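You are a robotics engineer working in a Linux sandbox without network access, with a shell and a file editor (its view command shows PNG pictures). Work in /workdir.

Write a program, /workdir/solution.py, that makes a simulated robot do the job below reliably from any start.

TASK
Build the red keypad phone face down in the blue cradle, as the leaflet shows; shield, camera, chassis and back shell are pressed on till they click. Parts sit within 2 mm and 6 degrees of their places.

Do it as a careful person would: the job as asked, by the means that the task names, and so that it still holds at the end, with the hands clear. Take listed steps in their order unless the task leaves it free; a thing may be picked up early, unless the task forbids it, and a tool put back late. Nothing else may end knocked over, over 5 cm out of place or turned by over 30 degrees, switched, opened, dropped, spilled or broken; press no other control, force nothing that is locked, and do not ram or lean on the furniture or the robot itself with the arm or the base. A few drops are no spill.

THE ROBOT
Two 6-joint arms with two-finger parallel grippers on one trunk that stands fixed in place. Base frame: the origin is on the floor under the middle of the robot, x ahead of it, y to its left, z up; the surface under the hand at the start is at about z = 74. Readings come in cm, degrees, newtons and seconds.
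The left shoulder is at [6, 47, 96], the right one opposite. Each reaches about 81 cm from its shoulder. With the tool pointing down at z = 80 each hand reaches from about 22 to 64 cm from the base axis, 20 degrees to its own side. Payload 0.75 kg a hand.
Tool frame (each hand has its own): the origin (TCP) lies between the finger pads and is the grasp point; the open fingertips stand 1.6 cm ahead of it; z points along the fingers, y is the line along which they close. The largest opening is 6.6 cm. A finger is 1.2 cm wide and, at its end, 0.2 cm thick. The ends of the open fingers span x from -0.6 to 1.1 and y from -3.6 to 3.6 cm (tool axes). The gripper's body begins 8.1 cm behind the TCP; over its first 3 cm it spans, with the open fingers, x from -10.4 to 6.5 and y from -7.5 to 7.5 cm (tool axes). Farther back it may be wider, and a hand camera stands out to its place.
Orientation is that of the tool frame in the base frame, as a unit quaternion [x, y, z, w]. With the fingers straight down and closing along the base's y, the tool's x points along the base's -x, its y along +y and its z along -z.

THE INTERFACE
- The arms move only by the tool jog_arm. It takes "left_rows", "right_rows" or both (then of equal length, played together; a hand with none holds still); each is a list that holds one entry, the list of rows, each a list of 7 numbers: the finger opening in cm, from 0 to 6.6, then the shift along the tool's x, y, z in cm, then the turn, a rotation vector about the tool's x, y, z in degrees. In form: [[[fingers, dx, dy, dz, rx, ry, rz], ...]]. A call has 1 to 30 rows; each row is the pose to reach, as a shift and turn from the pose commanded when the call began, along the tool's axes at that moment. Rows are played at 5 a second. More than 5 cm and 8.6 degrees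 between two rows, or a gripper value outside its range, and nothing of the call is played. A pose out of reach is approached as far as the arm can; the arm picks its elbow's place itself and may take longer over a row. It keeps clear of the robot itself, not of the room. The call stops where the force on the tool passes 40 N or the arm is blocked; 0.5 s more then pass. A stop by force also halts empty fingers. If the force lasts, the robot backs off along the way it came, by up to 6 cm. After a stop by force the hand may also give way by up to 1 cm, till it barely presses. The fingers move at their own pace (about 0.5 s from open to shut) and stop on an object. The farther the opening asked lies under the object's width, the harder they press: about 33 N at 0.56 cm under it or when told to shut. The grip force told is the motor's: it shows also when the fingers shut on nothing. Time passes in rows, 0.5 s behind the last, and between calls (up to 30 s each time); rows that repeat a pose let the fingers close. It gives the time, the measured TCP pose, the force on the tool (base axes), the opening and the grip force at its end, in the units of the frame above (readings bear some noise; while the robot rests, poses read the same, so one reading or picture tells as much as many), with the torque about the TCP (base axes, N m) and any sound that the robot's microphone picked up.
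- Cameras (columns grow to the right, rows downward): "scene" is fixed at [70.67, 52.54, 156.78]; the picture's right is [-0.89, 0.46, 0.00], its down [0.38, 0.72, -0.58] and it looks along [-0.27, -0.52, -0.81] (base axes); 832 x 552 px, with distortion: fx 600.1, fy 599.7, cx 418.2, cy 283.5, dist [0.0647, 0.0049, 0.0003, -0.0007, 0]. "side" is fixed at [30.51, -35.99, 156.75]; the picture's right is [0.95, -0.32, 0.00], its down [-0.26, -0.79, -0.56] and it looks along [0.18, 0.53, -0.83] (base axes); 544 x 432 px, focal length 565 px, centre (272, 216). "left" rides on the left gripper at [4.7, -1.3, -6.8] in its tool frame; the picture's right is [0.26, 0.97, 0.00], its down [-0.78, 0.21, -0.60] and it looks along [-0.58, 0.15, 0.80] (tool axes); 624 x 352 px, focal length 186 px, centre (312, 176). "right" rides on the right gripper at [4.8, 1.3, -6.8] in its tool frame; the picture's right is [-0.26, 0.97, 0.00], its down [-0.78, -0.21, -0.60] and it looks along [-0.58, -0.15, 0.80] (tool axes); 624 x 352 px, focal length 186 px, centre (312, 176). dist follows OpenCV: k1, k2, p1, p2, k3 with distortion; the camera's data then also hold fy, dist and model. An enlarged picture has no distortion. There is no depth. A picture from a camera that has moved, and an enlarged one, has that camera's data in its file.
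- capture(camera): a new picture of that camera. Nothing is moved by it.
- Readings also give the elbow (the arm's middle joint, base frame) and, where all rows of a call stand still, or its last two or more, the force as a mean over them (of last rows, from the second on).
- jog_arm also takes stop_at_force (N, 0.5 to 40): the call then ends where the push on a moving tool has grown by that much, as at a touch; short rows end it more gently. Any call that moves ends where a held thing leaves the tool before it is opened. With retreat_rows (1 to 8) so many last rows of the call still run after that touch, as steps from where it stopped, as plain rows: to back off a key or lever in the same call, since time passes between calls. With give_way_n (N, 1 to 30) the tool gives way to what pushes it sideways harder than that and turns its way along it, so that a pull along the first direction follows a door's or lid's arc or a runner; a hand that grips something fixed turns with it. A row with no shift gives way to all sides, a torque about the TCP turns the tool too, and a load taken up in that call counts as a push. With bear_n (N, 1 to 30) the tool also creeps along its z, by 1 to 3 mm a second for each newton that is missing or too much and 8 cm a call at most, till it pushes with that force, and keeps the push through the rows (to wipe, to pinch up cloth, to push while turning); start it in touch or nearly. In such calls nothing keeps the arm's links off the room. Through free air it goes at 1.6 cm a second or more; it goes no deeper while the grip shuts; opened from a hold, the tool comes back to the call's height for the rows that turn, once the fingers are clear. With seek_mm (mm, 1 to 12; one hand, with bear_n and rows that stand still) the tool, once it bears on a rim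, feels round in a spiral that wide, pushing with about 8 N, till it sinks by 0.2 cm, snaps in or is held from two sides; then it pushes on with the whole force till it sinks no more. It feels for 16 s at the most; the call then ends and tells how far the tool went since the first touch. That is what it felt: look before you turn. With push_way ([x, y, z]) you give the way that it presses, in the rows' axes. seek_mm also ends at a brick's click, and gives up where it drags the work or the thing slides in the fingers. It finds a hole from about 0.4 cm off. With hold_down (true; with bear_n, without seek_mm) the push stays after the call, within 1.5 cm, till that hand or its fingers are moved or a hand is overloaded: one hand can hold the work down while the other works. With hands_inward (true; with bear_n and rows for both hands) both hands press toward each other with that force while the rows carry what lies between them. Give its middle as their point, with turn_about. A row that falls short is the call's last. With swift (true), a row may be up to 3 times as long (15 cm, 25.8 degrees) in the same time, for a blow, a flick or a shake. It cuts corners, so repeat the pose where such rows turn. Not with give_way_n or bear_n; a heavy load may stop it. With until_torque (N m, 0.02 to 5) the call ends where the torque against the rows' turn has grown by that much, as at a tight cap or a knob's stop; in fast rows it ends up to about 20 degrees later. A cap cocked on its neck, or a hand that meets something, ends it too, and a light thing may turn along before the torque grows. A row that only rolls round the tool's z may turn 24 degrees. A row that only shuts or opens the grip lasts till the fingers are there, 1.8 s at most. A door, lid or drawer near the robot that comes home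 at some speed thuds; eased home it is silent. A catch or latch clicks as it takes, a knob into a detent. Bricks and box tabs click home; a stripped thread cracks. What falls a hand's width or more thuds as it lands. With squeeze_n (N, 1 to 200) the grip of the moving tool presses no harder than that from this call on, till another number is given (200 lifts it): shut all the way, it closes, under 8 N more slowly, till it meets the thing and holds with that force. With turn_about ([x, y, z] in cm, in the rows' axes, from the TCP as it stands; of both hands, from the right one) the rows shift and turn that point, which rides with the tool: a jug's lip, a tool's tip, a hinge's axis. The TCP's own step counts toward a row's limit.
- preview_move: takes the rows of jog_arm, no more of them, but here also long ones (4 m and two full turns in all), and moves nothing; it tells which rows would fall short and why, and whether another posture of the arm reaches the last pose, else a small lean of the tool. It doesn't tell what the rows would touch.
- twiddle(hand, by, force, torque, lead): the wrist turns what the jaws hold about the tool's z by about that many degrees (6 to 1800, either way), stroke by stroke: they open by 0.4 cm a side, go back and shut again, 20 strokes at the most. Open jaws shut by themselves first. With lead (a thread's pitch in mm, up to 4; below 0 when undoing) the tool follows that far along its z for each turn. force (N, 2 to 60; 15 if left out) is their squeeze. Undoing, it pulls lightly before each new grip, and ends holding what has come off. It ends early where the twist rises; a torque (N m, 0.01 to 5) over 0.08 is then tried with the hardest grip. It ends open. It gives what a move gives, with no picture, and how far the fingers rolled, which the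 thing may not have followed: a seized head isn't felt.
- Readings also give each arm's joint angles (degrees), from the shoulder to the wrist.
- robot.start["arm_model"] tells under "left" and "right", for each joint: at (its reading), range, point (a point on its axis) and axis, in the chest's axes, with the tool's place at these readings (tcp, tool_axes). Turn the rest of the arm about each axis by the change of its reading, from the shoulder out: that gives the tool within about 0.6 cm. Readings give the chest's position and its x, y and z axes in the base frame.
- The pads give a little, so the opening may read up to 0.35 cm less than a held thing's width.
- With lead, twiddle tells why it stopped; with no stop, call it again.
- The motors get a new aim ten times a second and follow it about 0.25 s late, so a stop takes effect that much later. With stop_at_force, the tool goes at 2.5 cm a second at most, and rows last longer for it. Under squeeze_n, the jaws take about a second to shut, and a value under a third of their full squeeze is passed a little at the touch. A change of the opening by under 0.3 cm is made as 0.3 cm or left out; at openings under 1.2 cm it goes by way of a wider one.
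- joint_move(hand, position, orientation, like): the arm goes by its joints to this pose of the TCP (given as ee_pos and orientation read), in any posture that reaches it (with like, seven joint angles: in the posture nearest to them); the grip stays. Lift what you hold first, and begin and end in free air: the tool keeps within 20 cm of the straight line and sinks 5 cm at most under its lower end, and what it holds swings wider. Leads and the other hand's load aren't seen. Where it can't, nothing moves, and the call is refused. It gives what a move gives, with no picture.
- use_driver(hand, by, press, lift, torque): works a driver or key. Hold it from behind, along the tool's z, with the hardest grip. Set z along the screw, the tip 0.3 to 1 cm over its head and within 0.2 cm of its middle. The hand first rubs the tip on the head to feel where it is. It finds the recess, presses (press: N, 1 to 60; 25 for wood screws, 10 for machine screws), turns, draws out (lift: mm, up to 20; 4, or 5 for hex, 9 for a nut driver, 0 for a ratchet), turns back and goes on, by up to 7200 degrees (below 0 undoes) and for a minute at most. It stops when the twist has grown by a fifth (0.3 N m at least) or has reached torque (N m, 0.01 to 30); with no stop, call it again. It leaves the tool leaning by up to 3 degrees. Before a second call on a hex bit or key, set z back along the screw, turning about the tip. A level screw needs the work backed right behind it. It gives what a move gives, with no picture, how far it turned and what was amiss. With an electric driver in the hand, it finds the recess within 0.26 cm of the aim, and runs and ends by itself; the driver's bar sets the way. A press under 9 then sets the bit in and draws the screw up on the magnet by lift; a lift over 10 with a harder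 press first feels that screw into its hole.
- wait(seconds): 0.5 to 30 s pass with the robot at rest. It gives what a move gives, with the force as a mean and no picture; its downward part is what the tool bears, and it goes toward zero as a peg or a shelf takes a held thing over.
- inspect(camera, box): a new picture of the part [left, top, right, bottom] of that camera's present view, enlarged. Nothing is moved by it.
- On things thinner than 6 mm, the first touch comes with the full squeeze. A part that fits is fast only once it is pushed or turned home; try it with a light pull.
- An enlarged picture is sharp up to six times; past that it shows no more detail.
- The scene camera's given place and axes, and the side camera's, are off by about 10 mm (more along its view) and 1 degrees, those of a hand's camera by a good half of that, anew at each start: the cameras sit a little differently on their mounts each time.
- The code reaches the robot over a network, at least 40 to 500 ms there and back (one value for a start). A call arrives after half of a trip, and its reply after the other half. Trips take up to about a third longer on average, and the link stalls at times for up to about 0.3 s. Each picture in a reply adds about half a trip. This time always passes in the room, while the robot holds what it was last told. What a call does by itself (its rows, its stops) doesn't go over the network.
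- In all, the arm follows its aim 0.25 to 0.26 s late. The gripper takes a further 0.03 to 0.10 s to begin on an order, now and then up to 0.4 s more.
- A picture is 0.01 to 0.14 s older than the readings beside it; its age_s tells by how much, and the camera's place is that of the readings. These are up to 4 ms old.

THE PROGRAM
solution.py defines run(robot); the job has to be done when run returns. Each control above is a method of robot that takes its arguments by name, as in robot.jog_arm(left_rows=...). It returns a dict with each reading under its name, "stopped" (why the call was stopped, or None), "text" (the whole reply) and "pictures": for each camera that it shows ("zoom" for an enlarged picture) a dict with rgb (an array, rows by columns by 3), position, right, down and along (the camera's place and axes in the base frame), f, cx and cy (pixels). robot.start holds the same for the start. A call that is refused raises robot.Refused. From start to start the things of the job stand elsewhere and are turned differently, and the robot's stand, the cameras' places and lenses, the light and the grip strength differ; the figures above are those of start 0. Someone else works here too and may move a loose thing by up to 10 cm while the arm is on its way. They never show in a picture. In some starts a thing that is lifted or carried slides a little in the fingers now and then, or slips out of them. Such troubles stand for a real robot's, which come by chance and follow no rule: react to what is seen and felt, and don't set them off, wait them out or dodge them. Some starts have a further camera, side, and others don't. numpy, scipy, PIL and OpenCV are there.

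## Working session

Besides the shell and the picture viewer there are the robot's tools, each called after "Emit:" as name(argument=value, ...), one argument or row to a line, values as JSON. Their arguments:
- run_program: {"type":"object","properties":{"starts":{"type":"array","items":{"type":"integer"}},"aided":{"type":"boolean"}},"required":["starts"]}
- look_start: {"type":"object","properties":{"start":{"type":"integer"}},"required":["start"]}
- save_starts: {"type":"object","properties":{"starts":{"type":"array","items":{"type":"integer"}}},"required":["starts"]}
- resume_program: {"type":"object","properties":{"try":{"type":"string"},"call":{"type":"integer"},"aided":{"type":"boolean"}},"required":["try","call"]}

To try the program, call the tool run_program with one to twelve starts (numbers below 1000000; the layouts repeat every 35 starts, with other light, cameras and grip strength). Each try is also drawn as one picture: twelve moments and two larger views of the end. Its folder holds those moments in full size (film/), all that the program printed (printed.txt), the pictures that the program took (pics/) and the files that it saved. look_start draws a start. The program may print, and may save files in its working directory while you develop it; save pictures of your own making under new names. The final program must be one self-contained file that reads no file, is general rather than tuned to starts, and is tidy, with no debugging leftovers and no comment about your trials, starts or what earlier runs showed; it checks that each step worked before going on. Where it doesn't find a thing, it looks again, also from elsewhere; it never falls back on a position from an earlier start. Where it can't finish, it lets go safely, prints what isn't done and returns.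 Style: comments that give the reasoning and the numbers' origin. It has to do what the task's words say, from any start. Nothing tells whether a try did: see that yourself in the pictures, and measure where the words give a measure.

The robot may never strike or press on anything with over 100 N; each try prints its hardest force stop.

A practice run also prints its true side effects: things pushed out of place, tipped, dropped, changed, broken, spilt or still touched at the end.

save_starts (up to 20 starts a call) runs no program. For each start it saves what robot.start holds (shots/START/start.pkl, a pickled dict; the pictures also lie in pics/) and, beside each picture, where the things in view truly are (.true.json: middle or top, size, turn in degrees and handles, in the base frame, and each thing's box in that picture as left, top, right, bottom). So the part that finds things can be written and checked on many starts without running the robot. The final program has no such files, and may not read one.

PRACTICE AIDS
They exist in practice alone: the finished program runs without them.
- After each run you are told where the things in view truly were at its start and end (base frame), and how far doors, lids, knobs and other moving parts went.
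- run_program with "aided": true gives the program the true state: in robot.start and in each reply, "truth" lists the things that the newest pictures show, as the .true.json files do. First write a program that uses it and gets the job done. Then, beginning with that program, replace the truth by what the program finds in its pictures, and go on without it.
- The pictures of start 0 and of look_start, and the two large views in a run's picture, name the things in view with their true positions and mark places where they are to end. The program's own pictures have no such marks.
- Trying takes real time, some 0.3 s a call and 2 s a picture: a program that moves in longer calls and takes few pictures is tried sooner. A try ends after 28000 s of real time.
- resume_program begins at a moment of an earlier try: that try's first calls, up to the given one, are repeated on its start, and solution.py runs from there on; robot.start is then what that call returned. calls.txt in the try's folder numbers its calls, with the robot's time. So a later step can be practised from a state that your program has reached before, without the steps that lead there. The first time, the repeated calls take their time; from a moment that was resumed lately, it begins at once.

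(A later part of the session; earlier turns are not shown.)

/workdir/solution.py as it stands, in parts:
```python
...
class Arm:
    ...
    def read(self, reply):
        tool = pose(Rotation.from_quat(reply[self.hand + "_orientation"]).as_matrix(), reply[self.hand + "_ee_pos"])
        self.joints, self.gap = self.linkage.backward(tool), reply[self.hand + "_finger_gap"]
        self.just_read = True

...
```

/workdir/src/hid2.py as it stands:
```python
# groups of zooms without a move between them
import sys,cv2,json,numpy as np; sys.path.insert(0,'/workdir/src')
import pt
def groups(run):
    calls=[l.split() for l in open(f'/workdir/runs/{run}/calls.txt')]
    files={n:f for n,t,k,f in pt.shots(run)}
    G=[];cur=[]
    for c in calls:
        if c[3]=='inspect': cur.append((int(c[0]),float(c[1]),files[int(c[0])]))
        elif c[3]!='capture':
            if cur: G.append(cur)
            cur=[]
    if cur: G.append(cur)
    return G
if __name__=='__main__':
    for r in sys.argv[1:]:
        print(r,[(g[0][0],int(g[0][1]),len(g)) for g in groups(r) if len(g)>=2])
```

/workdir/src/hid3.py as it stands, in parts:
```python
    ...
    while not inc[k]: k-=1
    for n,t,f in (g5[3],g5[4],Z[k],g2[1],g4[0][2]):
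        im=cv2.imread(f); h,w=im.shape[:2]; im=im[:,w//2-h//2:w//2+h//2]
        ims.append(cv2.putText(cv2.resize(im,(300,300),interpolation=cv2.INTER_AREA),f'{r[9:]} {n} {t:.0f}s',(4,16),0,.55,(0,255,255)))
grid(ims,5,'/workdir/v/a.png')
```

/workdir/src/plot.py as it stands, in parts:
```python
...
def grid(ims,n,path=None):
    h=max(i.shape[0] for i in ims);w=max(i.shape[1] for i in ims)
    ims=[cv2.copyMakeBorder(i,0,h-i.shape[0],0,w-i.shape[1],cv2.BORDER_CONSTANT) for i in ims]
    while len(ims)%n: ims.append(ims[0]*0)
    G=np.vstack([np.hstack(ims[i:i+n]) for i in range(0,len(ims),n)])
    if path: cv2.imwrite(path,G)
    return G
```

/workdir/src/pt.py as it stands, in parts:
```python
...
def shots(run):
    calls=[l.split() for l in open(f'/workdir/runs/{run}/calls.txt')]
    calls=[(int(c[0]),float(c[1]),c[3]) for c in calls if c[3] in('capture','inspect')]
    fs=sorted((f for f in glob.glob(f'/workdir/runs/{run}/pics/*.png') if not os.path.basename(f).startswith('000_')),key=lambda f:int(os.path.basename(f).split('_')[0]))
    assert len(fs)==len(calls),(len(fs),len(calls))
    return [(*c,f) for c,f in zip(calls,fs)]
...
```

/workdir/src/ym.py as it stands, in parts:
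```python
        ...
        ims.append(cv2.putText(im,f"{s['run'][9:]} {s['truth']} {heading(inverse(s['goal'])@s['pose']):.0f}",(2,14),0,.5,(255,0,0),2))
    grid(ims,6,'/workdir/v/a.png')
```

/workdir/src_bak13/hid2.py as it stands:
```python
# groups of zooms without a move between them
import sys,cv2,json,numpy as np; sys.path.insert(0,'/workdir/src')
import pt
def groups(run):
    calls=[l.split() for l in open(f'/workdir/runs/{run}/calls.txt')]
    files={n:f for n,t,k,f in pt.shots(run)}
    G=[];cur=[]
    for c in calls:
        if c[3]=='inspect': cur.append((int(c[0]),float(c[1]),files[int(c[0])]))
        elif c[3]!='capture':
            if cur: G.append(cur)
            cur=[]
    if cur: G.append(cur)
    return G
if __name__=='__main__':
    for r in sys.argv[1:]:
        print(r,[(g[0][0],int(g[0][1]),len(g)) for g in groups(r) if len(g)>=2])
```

Emit:
run_program(
  starts=[596981,807074,890521,711433,675297,895205,917274,969182,41808,907136,129304,411740],
)

```text
start 596981: the program ran to its end; ended at 1350 s after 1057 calls; force stops 0; side effects: none; picture: runs/057_start596981/film.png
truly, at the start (base frame, cm): front housing middle [58.0, 22.0, 75.6], turned -90.0 degrees; display module middle [45.5, 38.8, 75.3], turned -90.0 degrees; rubber keypad middle [45.5, 22.0, 75.4], turned -90.0 degrees; earpiece capsule middle [49.1, 29.2, 74.6], turned -88.0 degrees; blue microphone middle [44.4, -5.9, 74.6], turned -88.0 degrees; green main board middle [57.8, 2.0, 75.3], turned -90.0 degrees; brass buzzer motor middle [48.1, 5.0, 74.6], turned -88.0 degrees; round loudspeaker middle [52.0, 37.9, 74.7], turned -100.0 degrees; white torch lamp middle [45.5, 28.0, 75.4], turned -90.0 degrees; yellow battery middle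 [45.5, -12.2, 75.4], turned -90.0 degrees; processor shield middle [46.8, -0.5, 75.0], turned -74.0 degrees; camera module middle [52.9, -14.1, 75.0], turned -106.0 degrees; grey chassis middle [58.0, 31.0, 75.7], turned -90.0 degrees; red back shell middle [57.8, -6.8, 75.5], turned -92.0 degrees; stage clip middle [45.3, -26.0, 75.8], turned -90.0 degrees; stage clip middle [45.3, -31.5, 75.8], turned -90.0 degrees
truly, at the end (base frame, cm): front housing middle [51.5, 12.0, 75.9], turned -90.0 degrees; display module middle [53.5, 12.0, 75.8], turned -90.0 degrees; rubber keypad middle [48.6, 12.0, 75.7], turned -90.0 degrees; earpiece capsule middle [56.8, 11.9, 75.8], turned -90.0 degrees; green main board middle [51.5, 12.0, 76.2], turned -90.0 degrees; round loudspeaker middle [47.2, 12.0, 77.0], turned 19.0 degrees; white torch lamp middle [56.2, 13.6, 77.0], turned -169.0 degrees; yellow battery middle [51.9, 12.0, 77.0], turned -90.0 degrees; processor shield middle [48.7, 12.0, 76.3], turned -91.0 degrees; grey chassis middle [51.5, 12.0, 76.3], turned -90.0 degrees; red back shell middle [51.5, 12.0, 77.1], turned -90.0 degrees; stage plate middle [45.5, -40.0, 74.9], turned -90.0 degrees; stage clip middle [45.3, -31.5, 75.8], turned -90.0 degrees; stage clip middle [45.3, -26.0, 75.8], turned -90.0 degrees; height spacer middle [54.2, -42.2, 76.5], turned -90.0 degrees; microscope base middle [53.5, -56.0, 76.5], turned -90.0 degrees

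start 807074: the program ran to its end; ended at 1870 s after 1292 calls; force stops 0; side effects: none; picture: runs/057_start807074/film.png
truly, at the start (base frame, cm): front housing middle [58.0, 17.0, 75.6], turned -90.0 degrees; display module middle [45.5, 33.8, 75.3], turned -90.0 degrees; rubber keypad middle [45.5, 17.0, 75.4], turned -90.0 degrees; earpiece capsule middle [48.9, 25.8, 74.6], turned -100.0 degrees; blue microphone middle [48.7, -12.1, 74.6], turned -87.0 degrees; green main board middle [58.0, -3.0, 75.3], turned -90.0 degrees; brass buzzer motor middle [44.3, -2.7, 74.6], turned -93.0 degrees; round loudspeaker middle [61.4, 33.2, 74.7], turned -120.0 degrees; white torch lamp middle [44.8, 25.7, 74.7], turned -81.0 degrees; yellow battery middle [45.1, -17.3, 75.4], turned -81.0 degrees; processor shield middle [49.0, -7.9, 74.6], turned -91.0 degrees; camera module middle [50.9, -18.2, 74.9], turned -124.0 degrees; grey chassis middle [58.0, 26.0, 75.7], turned -90.0 degrees; red back shell middle [58.0, -12.0, 75.5], turned -90.0 degrees; stage clip middle [45.3, -31.0, 75.8], turned -90.0 degrees
truly, at the end (base frame, cm): front housing middle [51.5, 7.0, 75.9], turned -90.0 degrees; display module middle [53.4, 7.0, 75.8], turned -90.0 degrees; rubber keypad middle [48.6, 7.0, 75.7], turned -90.0 degrees; earpiece capsule middle [56.8, 7.0, 75.8], turned -91.0 degrees; green main board middle [51.5, 7.0, 76.2], turned -90.0 degrees; round loudspeaker middle [47.1, 7.0, 77.0], turned 119.0 degrees; white torch lamp middle [56.1, 8.6, 77.0], turned -21.0 degrees; yellow battery middle [51.9, 7.0, 77.0], turned -90.0 degrees; processor shield middle [48.7, 7.0, 76.3], turned -90.0 degrees; grey chassis middle [51.5,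 7.0, 76.3], turned -90.0 degrees; red back shell middle [51.5, 7.0, 77.1], turned -90.0 degrees; stage clip middle [45.3, -36.5, 75.8], turned -90.0 degrees; stage plate middle [45.5, -45.0, 74.9], turned -90.0 degrees; stage clip middle [45.3, -31.0, 75.8], turned -90.0 degrees; height spacer middle [54.2, -47.2, 76.5], turned -90.0 degrees; teal back cover middle [48.8, 60.5, 76.3], turned -90.0 degrees

start 890521: the program ran to its end; ended at 1298 s after 1109 calls; force stops 0; side effects: none; picture: runs/057_start890521/film.png
truly, at the start (base frame, cm): front housing middle [53.0, 22.0, 75.6], turned -90.0 degrees; display module middle [40.5, 39.0, 75.3], turned -87.0 degrees; rubber keypad middle [40.7, 21.7, 75.4], turned -94.0 degrees; earpiece capsule middle [39.4, 32.2, 74.8], turned -87.0 degrees; blue microphone middle [39.0, -5.8, 74.6], turned -80.0 degrees; green main board middle [53.0, 2.0, 75.3], turned -90.0 degrees; brass buzzer motor middle [40.1, 4.4, 75.0], turned -69.0 degrees; round loudspeaker middle [54.8, 38.1, 74.7], turned -91.0 degrees; white torch lamp middle [44.4, 29.7, 74.7], turned -92.0 degrees; yellow battery middle [41.7, -11.9, 75.4], turned -89.0 degrees; processor shield middle [41.7, -1.5, 75.0], turned -92.0 degrees; camera module middle [56.0, -12.5, 74.9], turned -97.0 degrees; grey chassis middle [53.0, 31.0, 75.7], turned -90.0 degrees; red back shell middle [53.0, -7.0, 75.5], turned -90.0 degrees; stage clip middle [40.3, -26.0, 75.8], turned -90.0 degrees; microscope column middle [57.0, -24.8, 83.3], turned -90.0 degrees
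truly, at the end (base frame, cm): front housing middle [46.5, 12.0, 75.9], turned -90.0 degrees; display module middle [48.6, 11.9, 75.8], turned -90.0 degrees; rubber keypad middle [43.7, 12.0, 75.7], turned -90.0 degrees; earpiece capsule middle [51.9, 11.9, 75.8], turned -90.0 degrees; blue microphone middle [41.0, 11.9, 75.8], turned -91.0 degrees; green main board middle [46.6, 11.9, 76.2], turned -90.0 degrees; round loudspeaker middle [42.2, 11.9, 77.0], turned -150.0 degrees; yellow battery middle [46.9, 11.9, 77.0], turned -90.0 degrees; processor shield middle [43.8, 11.9, 76.3], turned -90.0 degrees; camera module middle [51.4, 11.9, 76.6], turned -91.0 degrees; grey chassis middle [46.5, 12.0, 76.3], turned -90.0 degrees; red back shell middle [46.5, 12.0, 77.1], turned -90.0 degrees; stage plate middle [40.5, -40.0, 74.9], turned -90.0 degrees; stage clip middle [40.3, -31.5, 75.8], turned -90.0 degrees; stage clip middle [40.3, -26.0, 75.8], turned -90.0 degrees; height spacer middle [49.2, -42.2, 76.5], turned -90.0 degrees

start 711433: the program ran to its end; ended at 1523 s after 1206 calls; force stops 0; side effects: none; picture: runs/057_start711433/film.png
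truly, at the start (base frame, cm): front housing middle [53.0, 17.0, 75.6], turned -90.0 degrees; display module middle [40.5, 33.8, 75.3], turned -90.0 degrees; rubber keypad middle [40.5, 17.0, 75.4], turned -90.0 degrees; earpiece capsule middle [44.6, 21.5, 74.6], turned -88.0 degrees; blue microphone middle [38.9, -12.2, 74.6], turned -99.0 degrees; green main board middle [53.0, -3.0, 75.3], turned -90.0 degrees; brass buzzer motor middle [43.8, -1.0, 74.6], turned -81.0 degrees; round loudspeaker middle [56.7, 32.9, 74.7], turned -116.0 degrees; white torch lamp middle [42.1, 27.0, 74.7], turned -72.0 degrees; yellow battery middle [41.9, -16.9, 75.4], turned -91.0 degrees; processor shield middle [44.2, -5.7, 74.6], turned -84.0 degrees; camera module middle [57.2, -18.8, 74.9], turned -120.0 degrees; grey chassis middle [53.0, 26.0, 75.7], turned -90.0 degrees; red back shell middle [53.0, -12.0, 75.5], turned -90.0 degrees; stage clip middle [40.3, -31.0, 75.8], turned -90.0 degrees; microscope column middle [57.0, -29.8, 83.3], turned -90.0 degrees
truly, at the end (base frame, cm): front housing middle [46.5, 7.0, 75.9], turned -90.0 degrees; display module middle [48.5, 6.9, 75.8], turned -90.0 degrees; rubber keypad middle [43.6, 7.0, 75.7], turned -90.0 degrees; earpiece capsule middle [51.8, 7.0, 75.8], turned -90.0 degrees; blue microphone middle [41.0, 7.0, 75.8], turned -90.0 degrees; green main board middle [46.5, 7.0, 76.2], turned -90.0 degrees; brass buzzer motor middle [41.8, 5.7, 76.3], turned 162.0 degrees; round loudspeaker middle [42.2, 6.9, 77.0], turned 46.0 degrees; white torch lamp middle [51.3, 8.6, 77.0], turned -115.0 degrees; yellow battery middle [47.0, 6.9, 77.0], turned -90.0 degrees; processor shield middle [43.7, 7.0, 76.3], turned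 -90.0 degrees; camera module middle [51.3, 6.9, 76.6], turned -92.0 degrees; grey chassis middle [46.5, 7.0, 76.3], turned -90.0 degrees; red back shell middle [46.5, 7.0, 77.1], turned -90.0 degrees; stage clip middle [40.3, -36.5, 75.8], turned -90.0 degrees; stage plate middle [40.5, -45.0, 74.9], turned -90.0 degrees

start 675297: the program ran to its end; ended at 1402 s after 1117 calls; force stops 0; side effects: none; picture: runs/057_start675297/film.png
truly, at the start (base frame, cm): front housing middle [58.0, 12.0, 75.6], turned -90.0 degrees; display module middle [45.5, 28.8, 75.3], turned -90.0 degrees; rubber keypad middle [45.5, 12.0, 75.4], turned -90.0 degrees; earpiece capsule middle [49.3, 18.4, 74.6], turned -64.0 degrees; blue microphone middle [44.9, -17.9, 74.6], turned -103.0 degrees; green main board middle [58.0, -8.0, 75.3], turned -90.0 degrees; brass buzzer motor middle [43.9, -8.3, 74.6], turned -92.0 degrees; round loudspeaker middle [57.6, 27.5, 74.7], turned -74.0 degrees; white torch lamp middle [45.5, 18.0, 75.4], turned -90.0 degrees; yellow battery middle [44.7, -22.2, 75.4], turned -95.0 degrees; processor shield middle [48.4, -14.8, 74.6], turned -99.0 degrees; camera module middle [52.0, -24.0, 74.9], turned -75.0 degrees; grey chassis middle [58.0, 21.0, 75.7], turned -90.0 degrees; red back shell middle [58.0, -17.0, 75.5], turned -90.0 degrees; stage clip middle [45.3, -36.0, 75.8], turned -90.0 degrees
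truly, at the end (base frame, cm): front housing middle [51.5, 2.0, 75.9], turned -90.0 degrees; display module middle [53.6, 2.1, 75.8], turned -90.0 degrees; rubber keypad middle [48.7, 2.1, 75.7], turned -90.0 degrees; green main board middle [51.5, 2.1, 76.2], turned -90.0 degrees; yellow battery middle [52.0, 2.0, 77.0], turned -90.0 degrees; processor shield middle [48.7, 2.1, 76.3], turned -90.0 degrees; grey chassis middle [51.5, 2.0, 76.3], turned -90.0 degrees; red back shell middle [51.5, 2.0, 77.1], turned -90.0 degrees; stage clip middle [45.3, -41.5, 75.8], turned -90.0 degrees; stage clip middle [45.3, -36.0, 75.8], turned -90.0 degrees; stage plate middle [45.5, -50.0, 74.9], turned -90.0 degrees; teal back cover middle [48.8, 55.5, 76.3], turned -90.0 degrees; smartphone frame middle [48.8, 55.5, 76.0], turned -90.0 degrees; height spacer middle [54.2, -52.2, 76.5], turned -90.0 degrees; corroded charging board middle [43.0, 68.0, 75.3], turned -90.0 degrees; microscope column middle [62.0, -34.8, 83.3], turned -90.0 degrees

start 895205: the program ran to its end; ended at 1801 s after 1063 calls; force stops 0; side effects: none; picture: runs/057_start895205/film.png
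truly, at the start (base frame, cm): front housing middle [53.0, 17.0, 75.6], turned -90.0 degrees; display module middle [40.8, 34.2, 75.3], turned -89.0 degrees; rubber keypad middle [40.5, 17.0, 75.4], turned -90.0 degrees; earpiece capsule middle [39.3, 27.1, 74.6], turned -97.0 degrees; blue microphone middle [44.1, -9.4, 74.6], turned -79.0 degrees; green main board middle [53.0, -3.0, 75.3], turned -90.0 degrees; brass buzzer motor middle [44.3, -6.4, 74.6], turned -99.0 degrees; round loudspeaker middle [50.7, 32.2, 74.7], turned -115.0 degrees; white torch lamp middle [44.2, 22.9, 74.7], turned -90.0 degrees; yellow battery middle [41.8, -17.4, 75.4], turned -85.0 degrees; processor shield middle [40.5, -6.3, 75.3], turned -90.0 degrees; camera module middle [47.6, -19.1, 74.9], turned -97.0 degrees; grey chassis middle [53.0, 26.0, 75.7], turned -90.0 degrees; red back shell middle [52.9, -12.0, 75.5], turned -90.0 degrees; stage clip middle [40.3, -31.0, 75.8], turned -90.0 degrees; microscope column middle [57.0, -29.8, 83.3], turned -90.0 degrees
truly, at the end (base frame, cm): front housing middle [46.5, 7.0, 75.9], turned -90.0 degrees; display module middle [48.5, 7.0, 75.8], turned -90.0 degrees; rubber keypad middle [43.6, 7.0, 75.7], turned -90.0 degrees; earpiece capsule middle [51.8, 7.0, 75.8], turned -90.0 degrees; round loudspeaker middle [42.2, 7.0, 77.0], turned -40.0 degrees; white torch lamp middle [51.2, 8.6, 77.0], turned -169.0 degrees; yellow battery middle [46.9, 7.0, 77.0], turned -90.0 degrees; processor shield middle [43.6, 7.1, 76.3], turned -90.0 degrees; grey chassis middle [46.5, 7.0, 76.3], turned -90.0 degrees; red back shell middle [46.5, 7.0, 77.1], turned -90.0 degrees; stage clip middle [40.3, -36.5, 75.8], turned -90.0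 degrees; stage plate middle [40.5, -45.0, 74.9], turned -90.0 degrees; stage clip middle [40.3, -31.0, 75.8], turned -90.0 degrees; height spacer middle [49.2, -47.2, 76.5], turned -90.0 degrees; teal back cover middle [43.8, 60.5, 76.3], turned -90.0 degrees; microscope column middle [57.0, -29.8, 83.3], turned -90.0 degrees

start 917274: the program ran to its end; ended at 1402 s after 1053 calls; force stops 0; side effects: none; picture: runs/057_start917274/film.png
truly, at the start (base frame, cm): front housing middle [53.0, 17.0, 75.6], turned -90.0 degrees; display module middle [40.5, 33.8, 75.3], turned -90.0 degrees; rubber keypad middle [40.5, 17.0, 75.4], turned -90.0 degrees; earpiece capsule middle [50.8, 32.2, 74.6], turned -77.0 degrees; blue microphone middle [44.0, -9.9, 74.6], turned -108.0 degrees; green main board middle [53.0, -3.0, 75.3], turned -90.0 degrees; brass buzzer motor middle [40.4, -3.4, 74.6], turned -87.0 degrees; round loudspeaker middle [54.7, 33.3, 74.7], turned -68.0 degrees; white torch lamp middle [41.4, 28.0, 75.0], turned -75.0 degrees; yellow battery middle [40.5, -17.2, 75.4], turned -91.0 degrees; processor shield middle [44.3, -3.1, 74.6], turned -80.0 degrees; camera module middle [47.9, -19.6, 74.9], turned -103.0 degrees; grey chassis middle [53.0, 26.0, 75.7], turned -90.0 degrees; red back shell middle [53.0, -12.0, 75.5], turned -90.0 degrees; stage clip middle [40.3, -31.0, 75.8], turned -90.0 degrees; microscope column middle [57.0, -29.8, 83.3], turned -90.0 degrees
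truly, at the end (base frame, cm): front housing middle [46.5, 7.0, 75.9], turned -90.0 degrees; display module middle [48.5, 7.0, 75.8], turned -90.0 degrees; rubber keypad middle [43.6, 7.0, 75.7], turned -90.0 degrees; earpiece capsule middle [51.8, 7.1, 75.8], turned -90.0 degrees; green main board middle [46.5, 7.0, 76.2], turned -90.0 degrees; round loudspeaker middle [42.2, 7.0, 77.0], turned 55.0 degrees; white torch lamp middle [51.2, 8.6, 77.0], turned -22.0 degrees; yellow battery middle [46.9, 7.1, 77.0], turned -90.0 degrees; processor shield middle [43.7, 7.0, 76.3], turned -90.0 degrees; camera module middle [51.3, 7.0, 76.6], turned -92.0 degrees; grey chassis middle [46.5, 7.0, 76.3], turned -90.0 degrees; red back shell middle [46.5, 7.0, 77.1], turned -90.0 degrees; stage clip middle [40.3, -36.5, 75.8], turned -90.0 degrees; stage plate middle [40.5, -45.0, 74.9], turned -90.0 degrees; stage clip middle [40.3, -31.0, 75.8], turned -90.0 degrees; height spacer middle [49.2, -47.2, 76.5], turned -90.0 degrees

start 969182: the program ran to its end; ended at 1129 s after 942 calls; force stops 0; side effects: none; picture: runs/057_start969182/film.png
truly, at the start (base frame, cm): front housing middle [53.0, 12.0, 75.6], turned -90.0 degrees; display module middle [40.5, 28.8, 75.3], turned -90.0 degrees; rubber keypad middle [40.6, 12.1, 75.4], turned -85.0 degrees; earpiece capsule middle [42.1, 22.9, 74.6], turned -88.0 degrees; blue microphone middle [39.7, -17.2, 74.6], turned -88.0 degrees; green main board middle [53.0, -8.0, 75.3], turned -90.0 degrees; brass buzzer motor middle [40.0, -7.8, 74.6], turned -98.0 degrees; round loudspeaker middle [52.3, 27.3, 74.7], turned -70.0 degrees; white torch lamp middle [42.1, 18.7, 74.7], turned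 -100.0 degrees; yellow battery middle [40.5, -22.2, 75.4], turned -90.0 degrees; processor shield middle [41.6, -11.5, 75.0], turned -90.0 degrees; camera module middle [43.3, -17.5, 74.9], turned -83.0 degrees; grey chassis middle [53.0, 21.0, 75.7], turned -90.0 degrees; red back shell middle [53.0, -17.0, 75.5], turned -90.0 degrees; teal back cover middle [43.8, 55.5, 76.3], turned -90.0 degrees; smartphone frame middle [43.8, 55.5, 76.0], turned -90.0 degrees
truly, at the end (base frame, cm): front housing middle [46.5, 2.0, 75.9], turned -90.0 degrees; display module middle [48.5, 2.0, 75.8], turned -90.0 degrees; rubber keypad middle [43.5, 2.0, 75.7], turned -90.0 degrees; earpiece capsule middle [51.8, 2.0, 75.8], turned -90.0 degrees; green main board middle [46.5, 2.0, 76.2], turned -90.0 degrees; brass buzzer motor middle [41.8, 0.7, 76.3], turned -156.0 degrees; round loudspeaker middle [42.2, 2.0, 77.0], turned -30.0 degrees; yellow battery middle [46.9, 2.0, 77.0], turned -90.0 degrees; processor shield middle [43.7, 2.0, 76.3], turned -90.0 degrees; camera module middle [51.3, 2.0, 76.6], turned -92.0 degrees; grey chassis middle [46.5, 2.0, 76.3], turned -90.0 degrees; red back shell middle [46.5, 2.0, 77.1], turned -90.0 degrees; stage clip middle [40.3, -41.5, 75.8], turned -90.0 degrees; stage clip middle [40.3, -36.0, 75.8], turned -90.0 degrees; stage plate middle [40.5, -50.0, 74.9], turned -90.0 degrees; teal back cover middle [43.8, 55.5, 76.3], turned -90.0 degrees

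start 41808: the program ran to its end; ended at 1251 s after 1091 calls; force stops 0; side effects: none; picture: runs/057_start41808/film.png
truly, at the start (base frame, cm): front housing middle [57.7, 12.3, 75.6], turned -90.0 degrees; display module middle [45.5, 28.8, 75.3], turned -90.0 degrees; rubber keypad middle [45.5, 12.0, 75.4], turned -90.0 degrees; earpiece capsule middle [48.3, 22.6, 74.6], turned -98.0 degrees; blue microphone middle [45.4, -12.5, 74.9], turned -70.0 degrees; green main board middle [58.0, -8.0, 75.3], turned -90.0 degrees; brass buzzer motor middle [49.9, -6.7, 74.6], turned -94.0 degrees; round loudspeaker middle [55.6, 28.2, 75.2], turned -73.0 degrees; white torch lamp middle [45.7, 17.0, 74.7], turned -94.0 degrees; yellow battery middle [45.5, -22.2, 75.4], turned -90.0 degrees; processor shield middle [48.7, -16.7, 74.6], turned -95.0 degrees; camera module middle [59.1, -22.7, 74.9], turned -90.0 degrees; grey chassis middle [58.0, 21.0, 75.7], turned -90.0 degrees; red back shell middle [58.0, -17.0, 75.5], turned -90.0 degrees; teal back cover middle [48.8, 55.5, 76.3], turned -90.0 degrees; smartphone frame middle [48.8, 55.5, 76.0], turned -90.0 degrees
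truly, at the end (base frame, cm): front housing middle [51.5, 2.0, 75.9], turned -90.0 degrees; display module middle [53.5, 2.0, 75.8], turned -90.0 degrees; rubber keypad middle [48.6, 2.0, 75.7], turned -90.0 degrees; earpiece capsule middle [56.8, 2.0, 75.8], turned -90.0 degrees; green main board middle [51.5, 2.0, 76.2], turned -90.0 degrees; brass buzzer motor middle [46.8, 0.7, 76.3], turned -55.0 degrees; round loudspeaker middle [47.2, 1.9, 77.0], turned 140.0 degrees; white torch lamp middle [56.2, 3.6, 77.0], turned -31.0 degrees; yellow battery middle [51.9, 2.0, 77.0], turned -90.0 degrees; processor shield middle [48.7, 2.0, 76.3], turned -90.0 degrees; camera module middle [56.3, 2.0, 76.6], turned -89.0 degrees; grey chassis middle [51.5, 2.0, 76.3], turned -90.0 degrees; red back shell middle [51.5, 2.0, 77.1], turned -90.0 degrees; stage clip middle [45.3, -41.5, 75.8], turned -90.0 degrees; stage clip middle [45.3, -36.0, 75.8], turned -90.0 degrees; stage plate middle [45.5, -50.0, 74.9], turned -90.0 degrees

start 907136: the program ran to its end; ended at 1433 s after 1138 calls; force stops 0; side effects: none; picture: runs/057_start907136/film.png
truly, at the start (base frame, cm): front housing middle [58.0, 12.0, 75.6], turned -90.0 degrees; display module middle [45.5, 28.8, 75.3], turned -90.0 degrees; rubber keypad middle [45.5, 12.0, 75.4], turned -90.0 degrees; earpiece capsule middle [45.8, 22.5, 75.3], turned -106.0 degrees; blue microphone middle [49.4, -8.0, 74.6], turned -111.0 degrees; green main board middle [58.0, -8.0, 75.3], turned -90.0 degrees; brass buzzer motor middle [46.7, -5.2, 74.6], turned -87.0 degrees; round loudspeaker middle [56.0, 28.8, 75.4], turned -90.0 degrees; white torch lamp middle [48.9, 19.0, 74.7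], turned -104.0 degrees; yellow battery middle [46.6, -22.3, 75.4], turned -97.0 degrees; processor shield middle [49.0, -12.7, 74.6], turned -90.0 degrees; camera module middle [60.2, -25.0, 74.9], turned -102.0 degrees; grey chassis middle [58.0, 21.0, 75.7], turned -90.0 degrees; red back shell middle [58.2, -16.9, 75.5], turned -92.0 degrees; stage clip middle [45.3, -36.0, 75.8], turned -90.0 degrees; microscope column middle [62.0, -34.8, 83.3], turned -90.0 degrees
truly, at the end (base frame, cm): front housing middle [51.5, 2.0, 75.9], turned -90.0 degrees; rubber keypad middle [48.6, 2.0, 75.7], turned -90.0 degrees; blue microphone middle [45.9, 2.0, 75.8], turned -88.0 degrees; green main board middle [51.5, 2.0, 76.2], turned -90.0 degrees; brass buzzer motor middle [46.8, 0.7, 76.3], turned -66.0 degrees; round loudspeaker middle [47.2, 2.0, 77.0], turned -160.0 degrees; yellow battery middle [51.9, 2.0, 77.0], turned -90.0 degrees; processor shield middle [48.7, 2.0, 76.3], turned -89.0 degrees; camera module middle [56.3, 2.1, 76.6], turned -91.0 degrees; grey chassis middle [51.5, 2.0, 76.3], turned -90.0 degrees; red back shell middle [51.5, 2.0, 77.1], turned -90.0 degrees; stage clip middle [45.3, -41.5, 75.8], turned -90.0 degrees; stage clip middle [45.3, -36.0, 75.8], turned -90.0 degrees; stage plate middle [45.5, -50.0, 74.9], turned -90.0 degrees; teal back cover middle [48.8, 55.5, 76.3], turned -90.0 degrees; height spacer middle [54.2, -52.2, 76.5], turned -90.0 degrees

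start 129304: the program ran to its end; ended at 1119 s after 916 calls; force stops 0; side effects: none; picture: runs/057_start129304/film.png
truly, at the start (base frame, cm): front housing middle [53.0, 12.0, 75.6], turned -90.0 degrees; display module middle [40.5, 28.8, 75.3], turned -90.0 degrees; rubber keypad middle [40.5, 12.0, 75.4], turned -90.0 degrees; earpiece capsule middle [44.2, 16.8, 74.6], turned -93.0 degrees; blue microphone middle [39.6, -17.5, 74.6], turned -80.0 degrees; green main board middle [53.0, -8.0, 75.3], turned -90.0 degrees; brass buzzer motor middle [43.3, -10.0, 74.6], turned -88.0 degrees; round loudspeaker middle [43.5, 22.9, 74.7], turned -94.0 degrees; white torch lamp middle [40.6, 17.2, 75.0], turned -105.0 degrees; yellow battery middle [40.5, -22.2, 75.4], turned -90.0 degrees; processor shield middle [39.5, -11.4, 75.0], turned -89.0 degrees; camera module middle [44.4, -18.0, 74.9], turned -68.0 degrees; grey chassis middle [53.0, 21.0, 75.7], turned -90.0 degrees; red back shell middle [53.0, -17.0, 75.5], turned -90.0 degrees; stage clip middle [40.3, -36.0, 75.8], turned -90.0 degrees; keypad phone leaflet middle [73.0, -3.1, 87.3], turned -89.0 degrees
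truly, at the end (base frame, cm): front housing middle [46.5, 2.0, 75.9], turned -90.0 degrees; display module middle [48.5, 2.0, 75.8], turned -90.0 degrees; rubber keypad middle [43.6, 2.0, 75.7], turned -90.0 degrees; earpiece capsule middle [51.7, 2.0, 75.8], turned -90.0 degrees; green main board middle [46.5, 2.0, 76.2], turned -90.0 degrees; brass buzzer motor middle [41.8, 0.7, 76.3], turned 94.0 degrees; round loudspeaker middle [42.2, 2.0, 77.0], turned 6.0 degrees; white torch lamp middle [51.2, 3.6, 77.0], turned -19.0 degrees; yellow battery middle [46.9, 2.0, 77.0], turned -90.0 degrees; processor shield middle [43.7, 2.0, 76.3], turned -90.0 degrees; camera module middle [51.3, 2.1, 76.6], turned -87.0 degrees; grey chassis middle [46.5, 2.0, 76.3], turned -90.0 degrees; red back shell middle [46.5, 2.0, 77.1], turned -90.0 degrees; stage clip middle [40.3, -41.5, 75.8], turned -90.0 degrees; stage clip middle [40.3, -36.0, 75.8], turned -90.0 degrees; stage plate middle [40.5, -50.0, 74.9], turned -90.0 degrees

start 411740: the program ran to its end; ended at 1193 s after 1015 calls; force stops 0; side effects: none; picture: runs/057_start411740/film.png
truly, at the start (base frame, cm): front housing middle [53.0, 22.0, 75.6], turned -90.0 degrees; display module middle [40.3, 38.5, 75.3], turned -90.0 degrees; rubber keypad middle [40.5, 22.0, 75.4], turned -90.0 degrees; earpiece capsule middle [44.2, 27.2, 74.6], turned -84.0 degrees; blue microphone middle [39.7, -5.8, 74.6], turned -101.0 degrees; green main board middle [53.0, 2.0, 75.3], turned -90.0 degrees; brass buzzer motor middle [44.9, 3.8, 74.6], turned -85.0 degrees; round loudspeaker middle [49.7, 37.2, 74.7], turned -84.0 degrees; white torch lamp middle [39.9, 31.5, 74.7], turned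 -92.0 degrees; yellow battery middle [40.3, -12.4, 75.4], turned -86.0 degrees; processor shield middle [40.5, -1.3, 75.3], turned -90.0 degrees; camera module middle [54.1, -15.0, 74.9], turned -112.0 degrees; grey chassis middle [53.0, 31.0, 75.7], turned -90.0 degrees; red back shell middle [53.0, -7.0, 75.5], turned -90.0 degrees; stage clip middle [40.3, -26.0, 75.8], turned -90.0 degrees; microscope column middle [57.0, -24.8, 83.3], turned -90.0 degrees
truly, at the end (base frame, cm): front housing middle [46.5, 12.0, 75.9], turned -90.0 degrees; display module middle [48.4, 12.1, 75.8], turned -90.0 degrees; rubber keypad middle [43.6, 12.0, 75.7], turned -90.0 degrees; green main board middle [46.4, 12.1, 76.2], turned -90.0 degrees; round loudspeaker middle [42.2, 12.1, 77.0], turned 175.0 degrees; yellow battery middle [46.9, 12.0, 77.0], turned -90.0 degrees; processor shield middle [43.6, 12.1, 76.3], turned -90.0 degrees; camera module middle [51.2, 12.1, 76.6], turned -90.0 degrees; grey chassis middle [46.5, 12.0, 76.3], turned -90.0 degrees; red back shell middle [46.5, 12.0, 77.1], turned -91.0 degrees; stage plate middle [40.5, -40.0, 74.9], turned -90.0 degrees; stage clip middle [40.3, -31.5, 75.8], turned -90.0 degrees; stage clip middle [40.3, -26.0, 75.8], turned -90.0 degrees; height spacer middle [49.2, -42.2, 76.5], turned -90.0 degrees; microscope base middle [48.5, -56.0, 76.5], turned -90.0 degrees; teal back cover middle [43.8, 65.5, 76.3], turned -90.0 degrees
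```

```bash
cd /workdir; cmp solution.py final_v3.py; cat runs/057_*/printed.txt | head; python3 src/hid2.py $(ls runs | grep 057_) | sed -E 's/\(([0-9]{1,2}|1[0-9][0-9]), [0-9]+, [0-9]\), //g'
python3 - <<'EOF'
import re
s=open('/workdir/src/hid3.py').read()
s=s.replace("for n,t,f in (g5[3],g5[4],Z[k],g2[1],g4[0][2]):","for n,t,f in (g5[3],g5[4],Z[k],g2[1],g4[0][1],g4[0][2]):").replace("(300,300)","(250,250)").replace("grid(ims,5","grid(ims,6")
open('/workdir/src/hid3.py','w').write(s)
EOF
python3 src/hid3.py 057_start596981 057_start807074 057_start890521 057_start675297 057_start895205 057_start917274
```

```text
057_start129304 [(375, 447, 5), (624, 752, 2), (839, 1015, 4)]
057_start411740 [(384, 441, 5), (648, 760, 2), (884, 1029, 4), (937, 1102, 4)]
057_start41808 [(499, 524, 5), (769, 855, 2), (1016, 1150, 4)]
057_start596981 [(279, 331, 2), (327, 390, 5), (661, 842, 2), (927, 1177, 4), (976, 1237, 4)]
057_start675297 [(346, 409, 2), (433, 524, 5), (480, 582, 5), (773, 961, 2), (1045, 1299, 4)]
057_start711433 [(379, 456, 5), (637, 778, 2), (904, 1110, 2), (914, 1124, 3), (922, 1133, 2), (926, 1137, 2), (942, 1170, 2), (954, 1187, 3), (992, 1246, 2), (996, 1251, 2), (1000, 1255, 2), (1007, 1264, 2), (1018, 1282, 3), (1082, 1370, 4), (1130, 1427, 4)]
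057_start807074 [(428, 560, 5), (475, 628, 5), (863, 1201, 2), (1156, 1650, 4), (1221, 1748, 4)]
057_start890521 [(483, 580, 5), (984, 1144, 4), (1032, 1202, 4)]
057_start895205 [(347, 558, 5), (598, 989, 2), (944, 1591, 4), (989, 1671, 4)]
057_start907136 [(381, 452, 5), (427, 500, 5), (679, 845, 2), (724, 892, 2), (1039, 1312, 2), (1048, 1320, 2)]
057_start917274 [(363, 469, 5), (693, 900, 2), (972, 1281, 3)]
057_start969182 [(422, 481, 5), (665, 780, 2), (863, 1022, 4)]Traceback (most recent call last):
  File "/workdir/src/hid3.py", line 11, in <module>
    g2=[g for g in G if len(g)==2 and g[0][0]>g5[0][0]+200 and green(g[0][2])[0]>0.1][-1]
       ~~~~~~~~~~~~~~~~~~~~~~~~~~~~~~~~~~~~~~~~~~~~~~~~~~~~~~~~~~~~~~~~~~~~~~~~~~~~~~^^^^
IndexError: list index out of range
```

View /workdir/v/a.png

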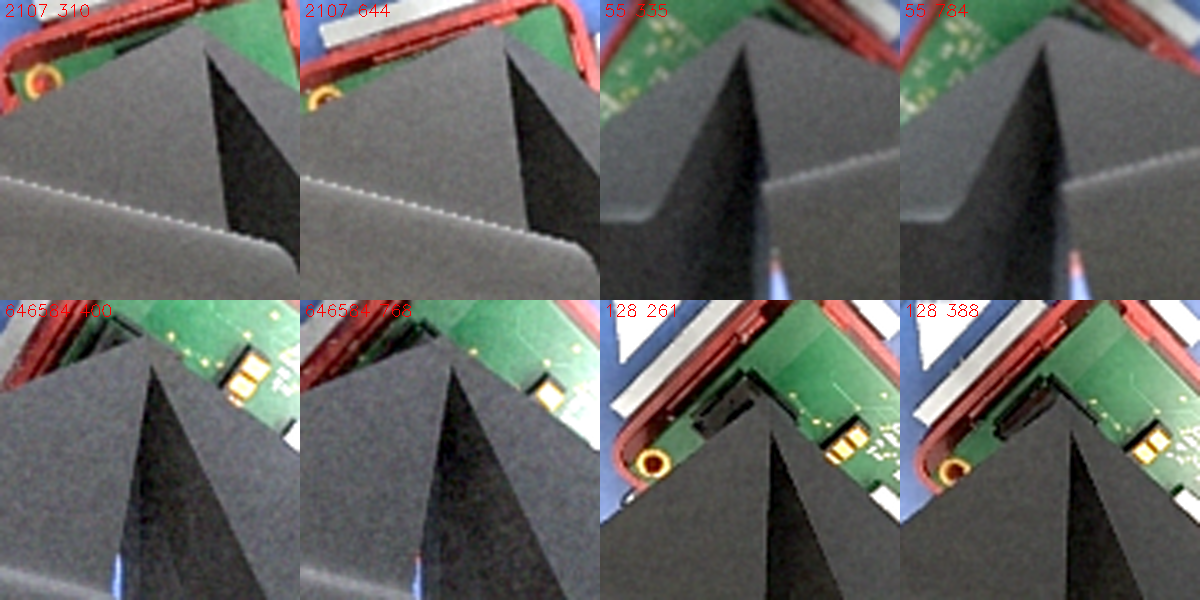

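```bash
cd /workdir && cmp solution.py final_v3.py && echo same && cat src/hid3.py && cat src/hid2.py && sed -n 1,60p src/pt.py && ls runs | tail -15
```

```text
same
import sys,cv2,numpy as np; sys.path.insert(0,'/workdir/src')
from hid2 import groups
from plot import grid
def green(f):
    im=cv2.resize(cv2.imread(f),(156,88),interpolation=cv2.INTER_AREA).astype(float); b,g,r=im[...,0],im[...,1],im[...,2]
    return ((g>r*1.3)&(g>b*1.2)).mean(), ((b>r*1.9)&(b>g*1.35)).mean(), ((r>b*2)&(g>b*1.6)&(r>90)).mean()
ims=[]
for r in sys.argv[1:]:
    G=groups(r)
    g5=[g for g in G if len(g)==5][-1]
    g2=[g for g in G if len(g)==2 and g[0][0]>g5[0][0]+200 and green(g[0][2])[0]>0.1][-1]
    g4=[g for g in G if len(g)>=2 and g[0][0]>g2[0][0]+150]
    g4=[g for g in g4 if len(g)==4][-1:] or [g4[-2]+g4[-1]]
    # the camera after its press: last zoom of the board in the cradle before the buzzer's pick
    Z=[z for g in G for z in g if g5[0][0]<z[0]<g2[0][0]]
    S=[green(z[2]) for z in Z]
    inc=[s[0]>0.04 and s[1]>0.03 for s in S]
    k=len(Z)-1
    while inc[k]: k-=1
    while not inc[k]: k-=1
    for n,t,f in (g5[3],g5[4],Z[k],g2[1],g4[0][1],g4[0][2]):
        im=cv2.imread(f); h,w=im.shape[:2]; im=im[:,w//2-h//2:w//2+h//2]
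        ims.append(cv2.putText(cv2.resize(im,(250,250),interpolation=cv2.INTER_AREA),f'{r[9:]} {n} {t:.0f}s',(4,16),0,.55,(0,255,255)))
grid(ims,6,'/workdir/v/a.png')
# groups of zooms without a move between them
import sys,cv2,json,numpy as np; sys.path.insert(0,'/workdir/src')
import pt
def groups(run):
    calls=[l.split() for l in open(f'/workdir/runs/{run}/calls.txt')]
    files={n:f for n,t,k,f in pt.shots(run)}
    G=[];cur=[]
    for c in calls:
        if c[3]=='inspect': cur.append((int(c[0]),float(c[1]),files[int(c[0])]))
        elif c[3]!='capture':
            if cur: G.append(cur)
            cur=[]
    if cur: G.append(cur)
    return G
if __name__=='__main__':
    for r in sys.argv[1:]:
        print(r,[(g[0][0],int(g[0][1]),len(g)) for g in groups(r) if len(g)>=2])
# pt.py RUN t0 t1 [step] : zoom pictures of a self-contained try between two robot times -> v/a.png
import sys,cv2,glob,os; sys.path.insert(0,'/workdir/src')
from plot import grid
def shots(run):
    calls=[l.split() for l in open(f'/workdir/runs/{run}/calls.txt')]
    calls=[(int(c[0]),float(c[1]),c[3]) for c in calls if c[3] in('capture','inspect')]
    fs=sorted((f for f in glob.glob(f'/workdir/runs/{run}/pics/*.png') if not os.path.basename(f).startswith('000_')),key=lambda f:int(os.path.basename(f).split('_')[0]))
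    assert len(fs)==len(calls),(len(fs),len(calls))
    return [(*c,f) for c,f in zip(calls,fs)]
if __name__=='__main__':
    L=[s for s in shots(sys.argv[1]) if s[2]=='inspect' and float(sys.argv[2])<=s[1]<=float(sys.argv[3])][::int((sys.argv+[1])[4])]
    grid([cv2.putText(cv2.resize(cv2.imread(f),(390,220),interpolation=cv2.INTER_AREA),f'{n} {t:.0f}s',(4,16),0,.55,(0,255,255)) for n,t,_,f in L[:20]],4,'/workdir/v/a.png')
056_start55
056_start646584
056_start749161
057_start129304
057_start411740
057_start41808
057_start596981
057_start675297
057_start711433
057_start807074
057_start890521
057_start895205
057_start907136
057_start917274
057_start969182
```

```bash
cd /workdir && python3 src/hid2.py 057_start890521 057_start917274 057_start596981 && python3 src/hid3.py 057_start596981 057_start807074 057_start675297 057_start895205 057_start969182 && ls -la v/a.png
```

```text
057_start890521 [(58, 79, 2), (74, 102, 2), (103, 134, 2), (107, 139, 2), (111, 144, 2), (118, 152, 2), (122, 159, 2), (483, 580, 5), (984, 1144, 4), (1032, 1202, 4)]
057_start917274 [(37, 51, 3), (63, 91, 2), (79, 117, 3), (84, 125, 2), (363, 469, 5), (693, 900, 2), (972, 1281, 3)]
057_start596981 [(37, 48, 2), (57, 80, 2), (79, 112, 2), (279, 331, 2), (327, 390, 5), (661, 842, 2), (927, 1177, 4), (976, 1237, 4)]
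-rw-r--r-- 1 agent agent 2474763 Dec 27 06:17 v/a.png
```

View /workdir/v/a.png

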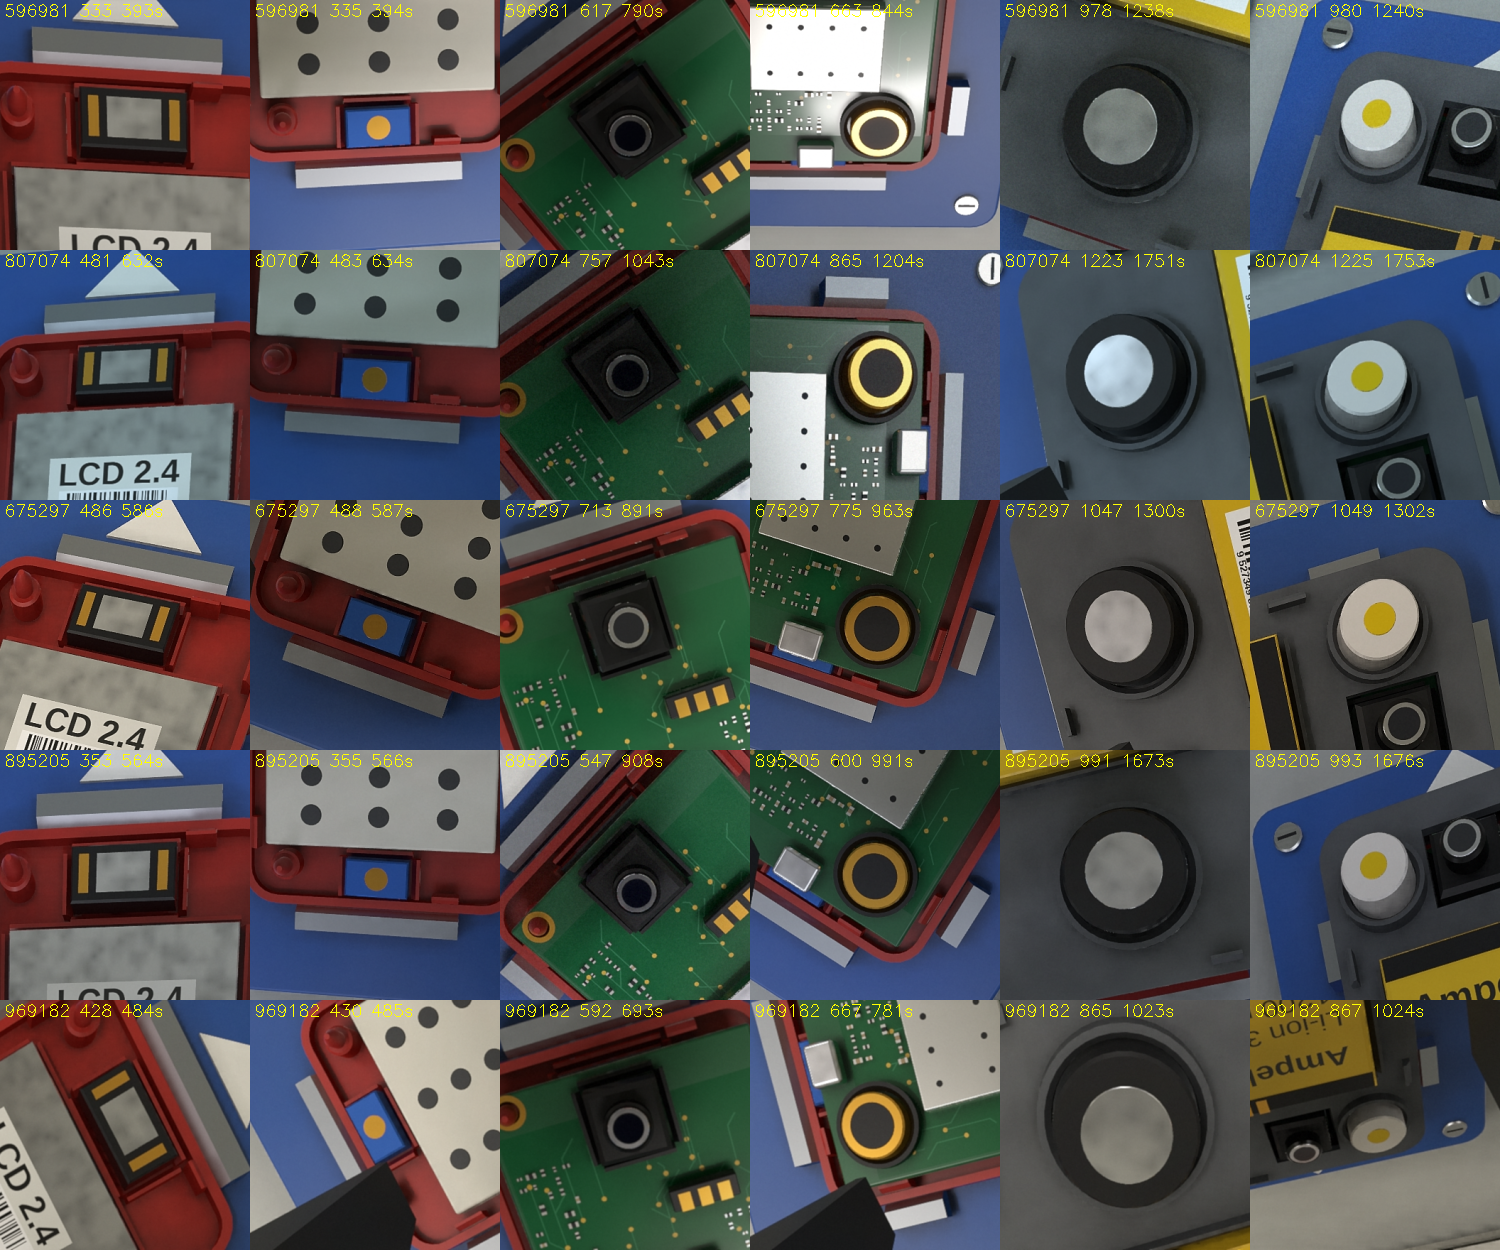

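```bash
cd /workdir && cat > src/tmp_cam.py <<'E'
import sys,cv2,numpy as np; sys.path.insert(0,'/workdir/src')
import pt
from plot import grid
ims=[]
for r,n in (('596981',617),('807074',757),('675297',713),('895205',547)):
    f=[s for s in pt.shots('057_start'+r) if s[0]==n][0][3]
    im=cv2.imread(f); h,w=im.shape[:2]; q=int(h*.42); im=im[h//2-q:h//2+q,w//2-q:w//2+q]
    im=np.clip(255*(im/90.)**.9,0,255).astype(np.uint8)
    ims.append(cv2.putText(cv2.resize(im,(560,560),interpolation=cv2.INTER_CUBIC),r,(4,20),0,.7,(0,0,255),2))
grid(ims,2,'/workdir/v/b.png')
E
python3 src/tmp_cam.py; python3 src/hid3.py 057_start41808 057_start907136 057_start129304 057_start411740 057_start711433; ls -la v/a.png v/b.png
```

```text
-rw-r--r-- 1 agent agent 2563071 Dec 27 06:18 v/a.png
-rw-r--r-- 1 agent agent 2000402 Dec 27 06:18 v/b.png
```

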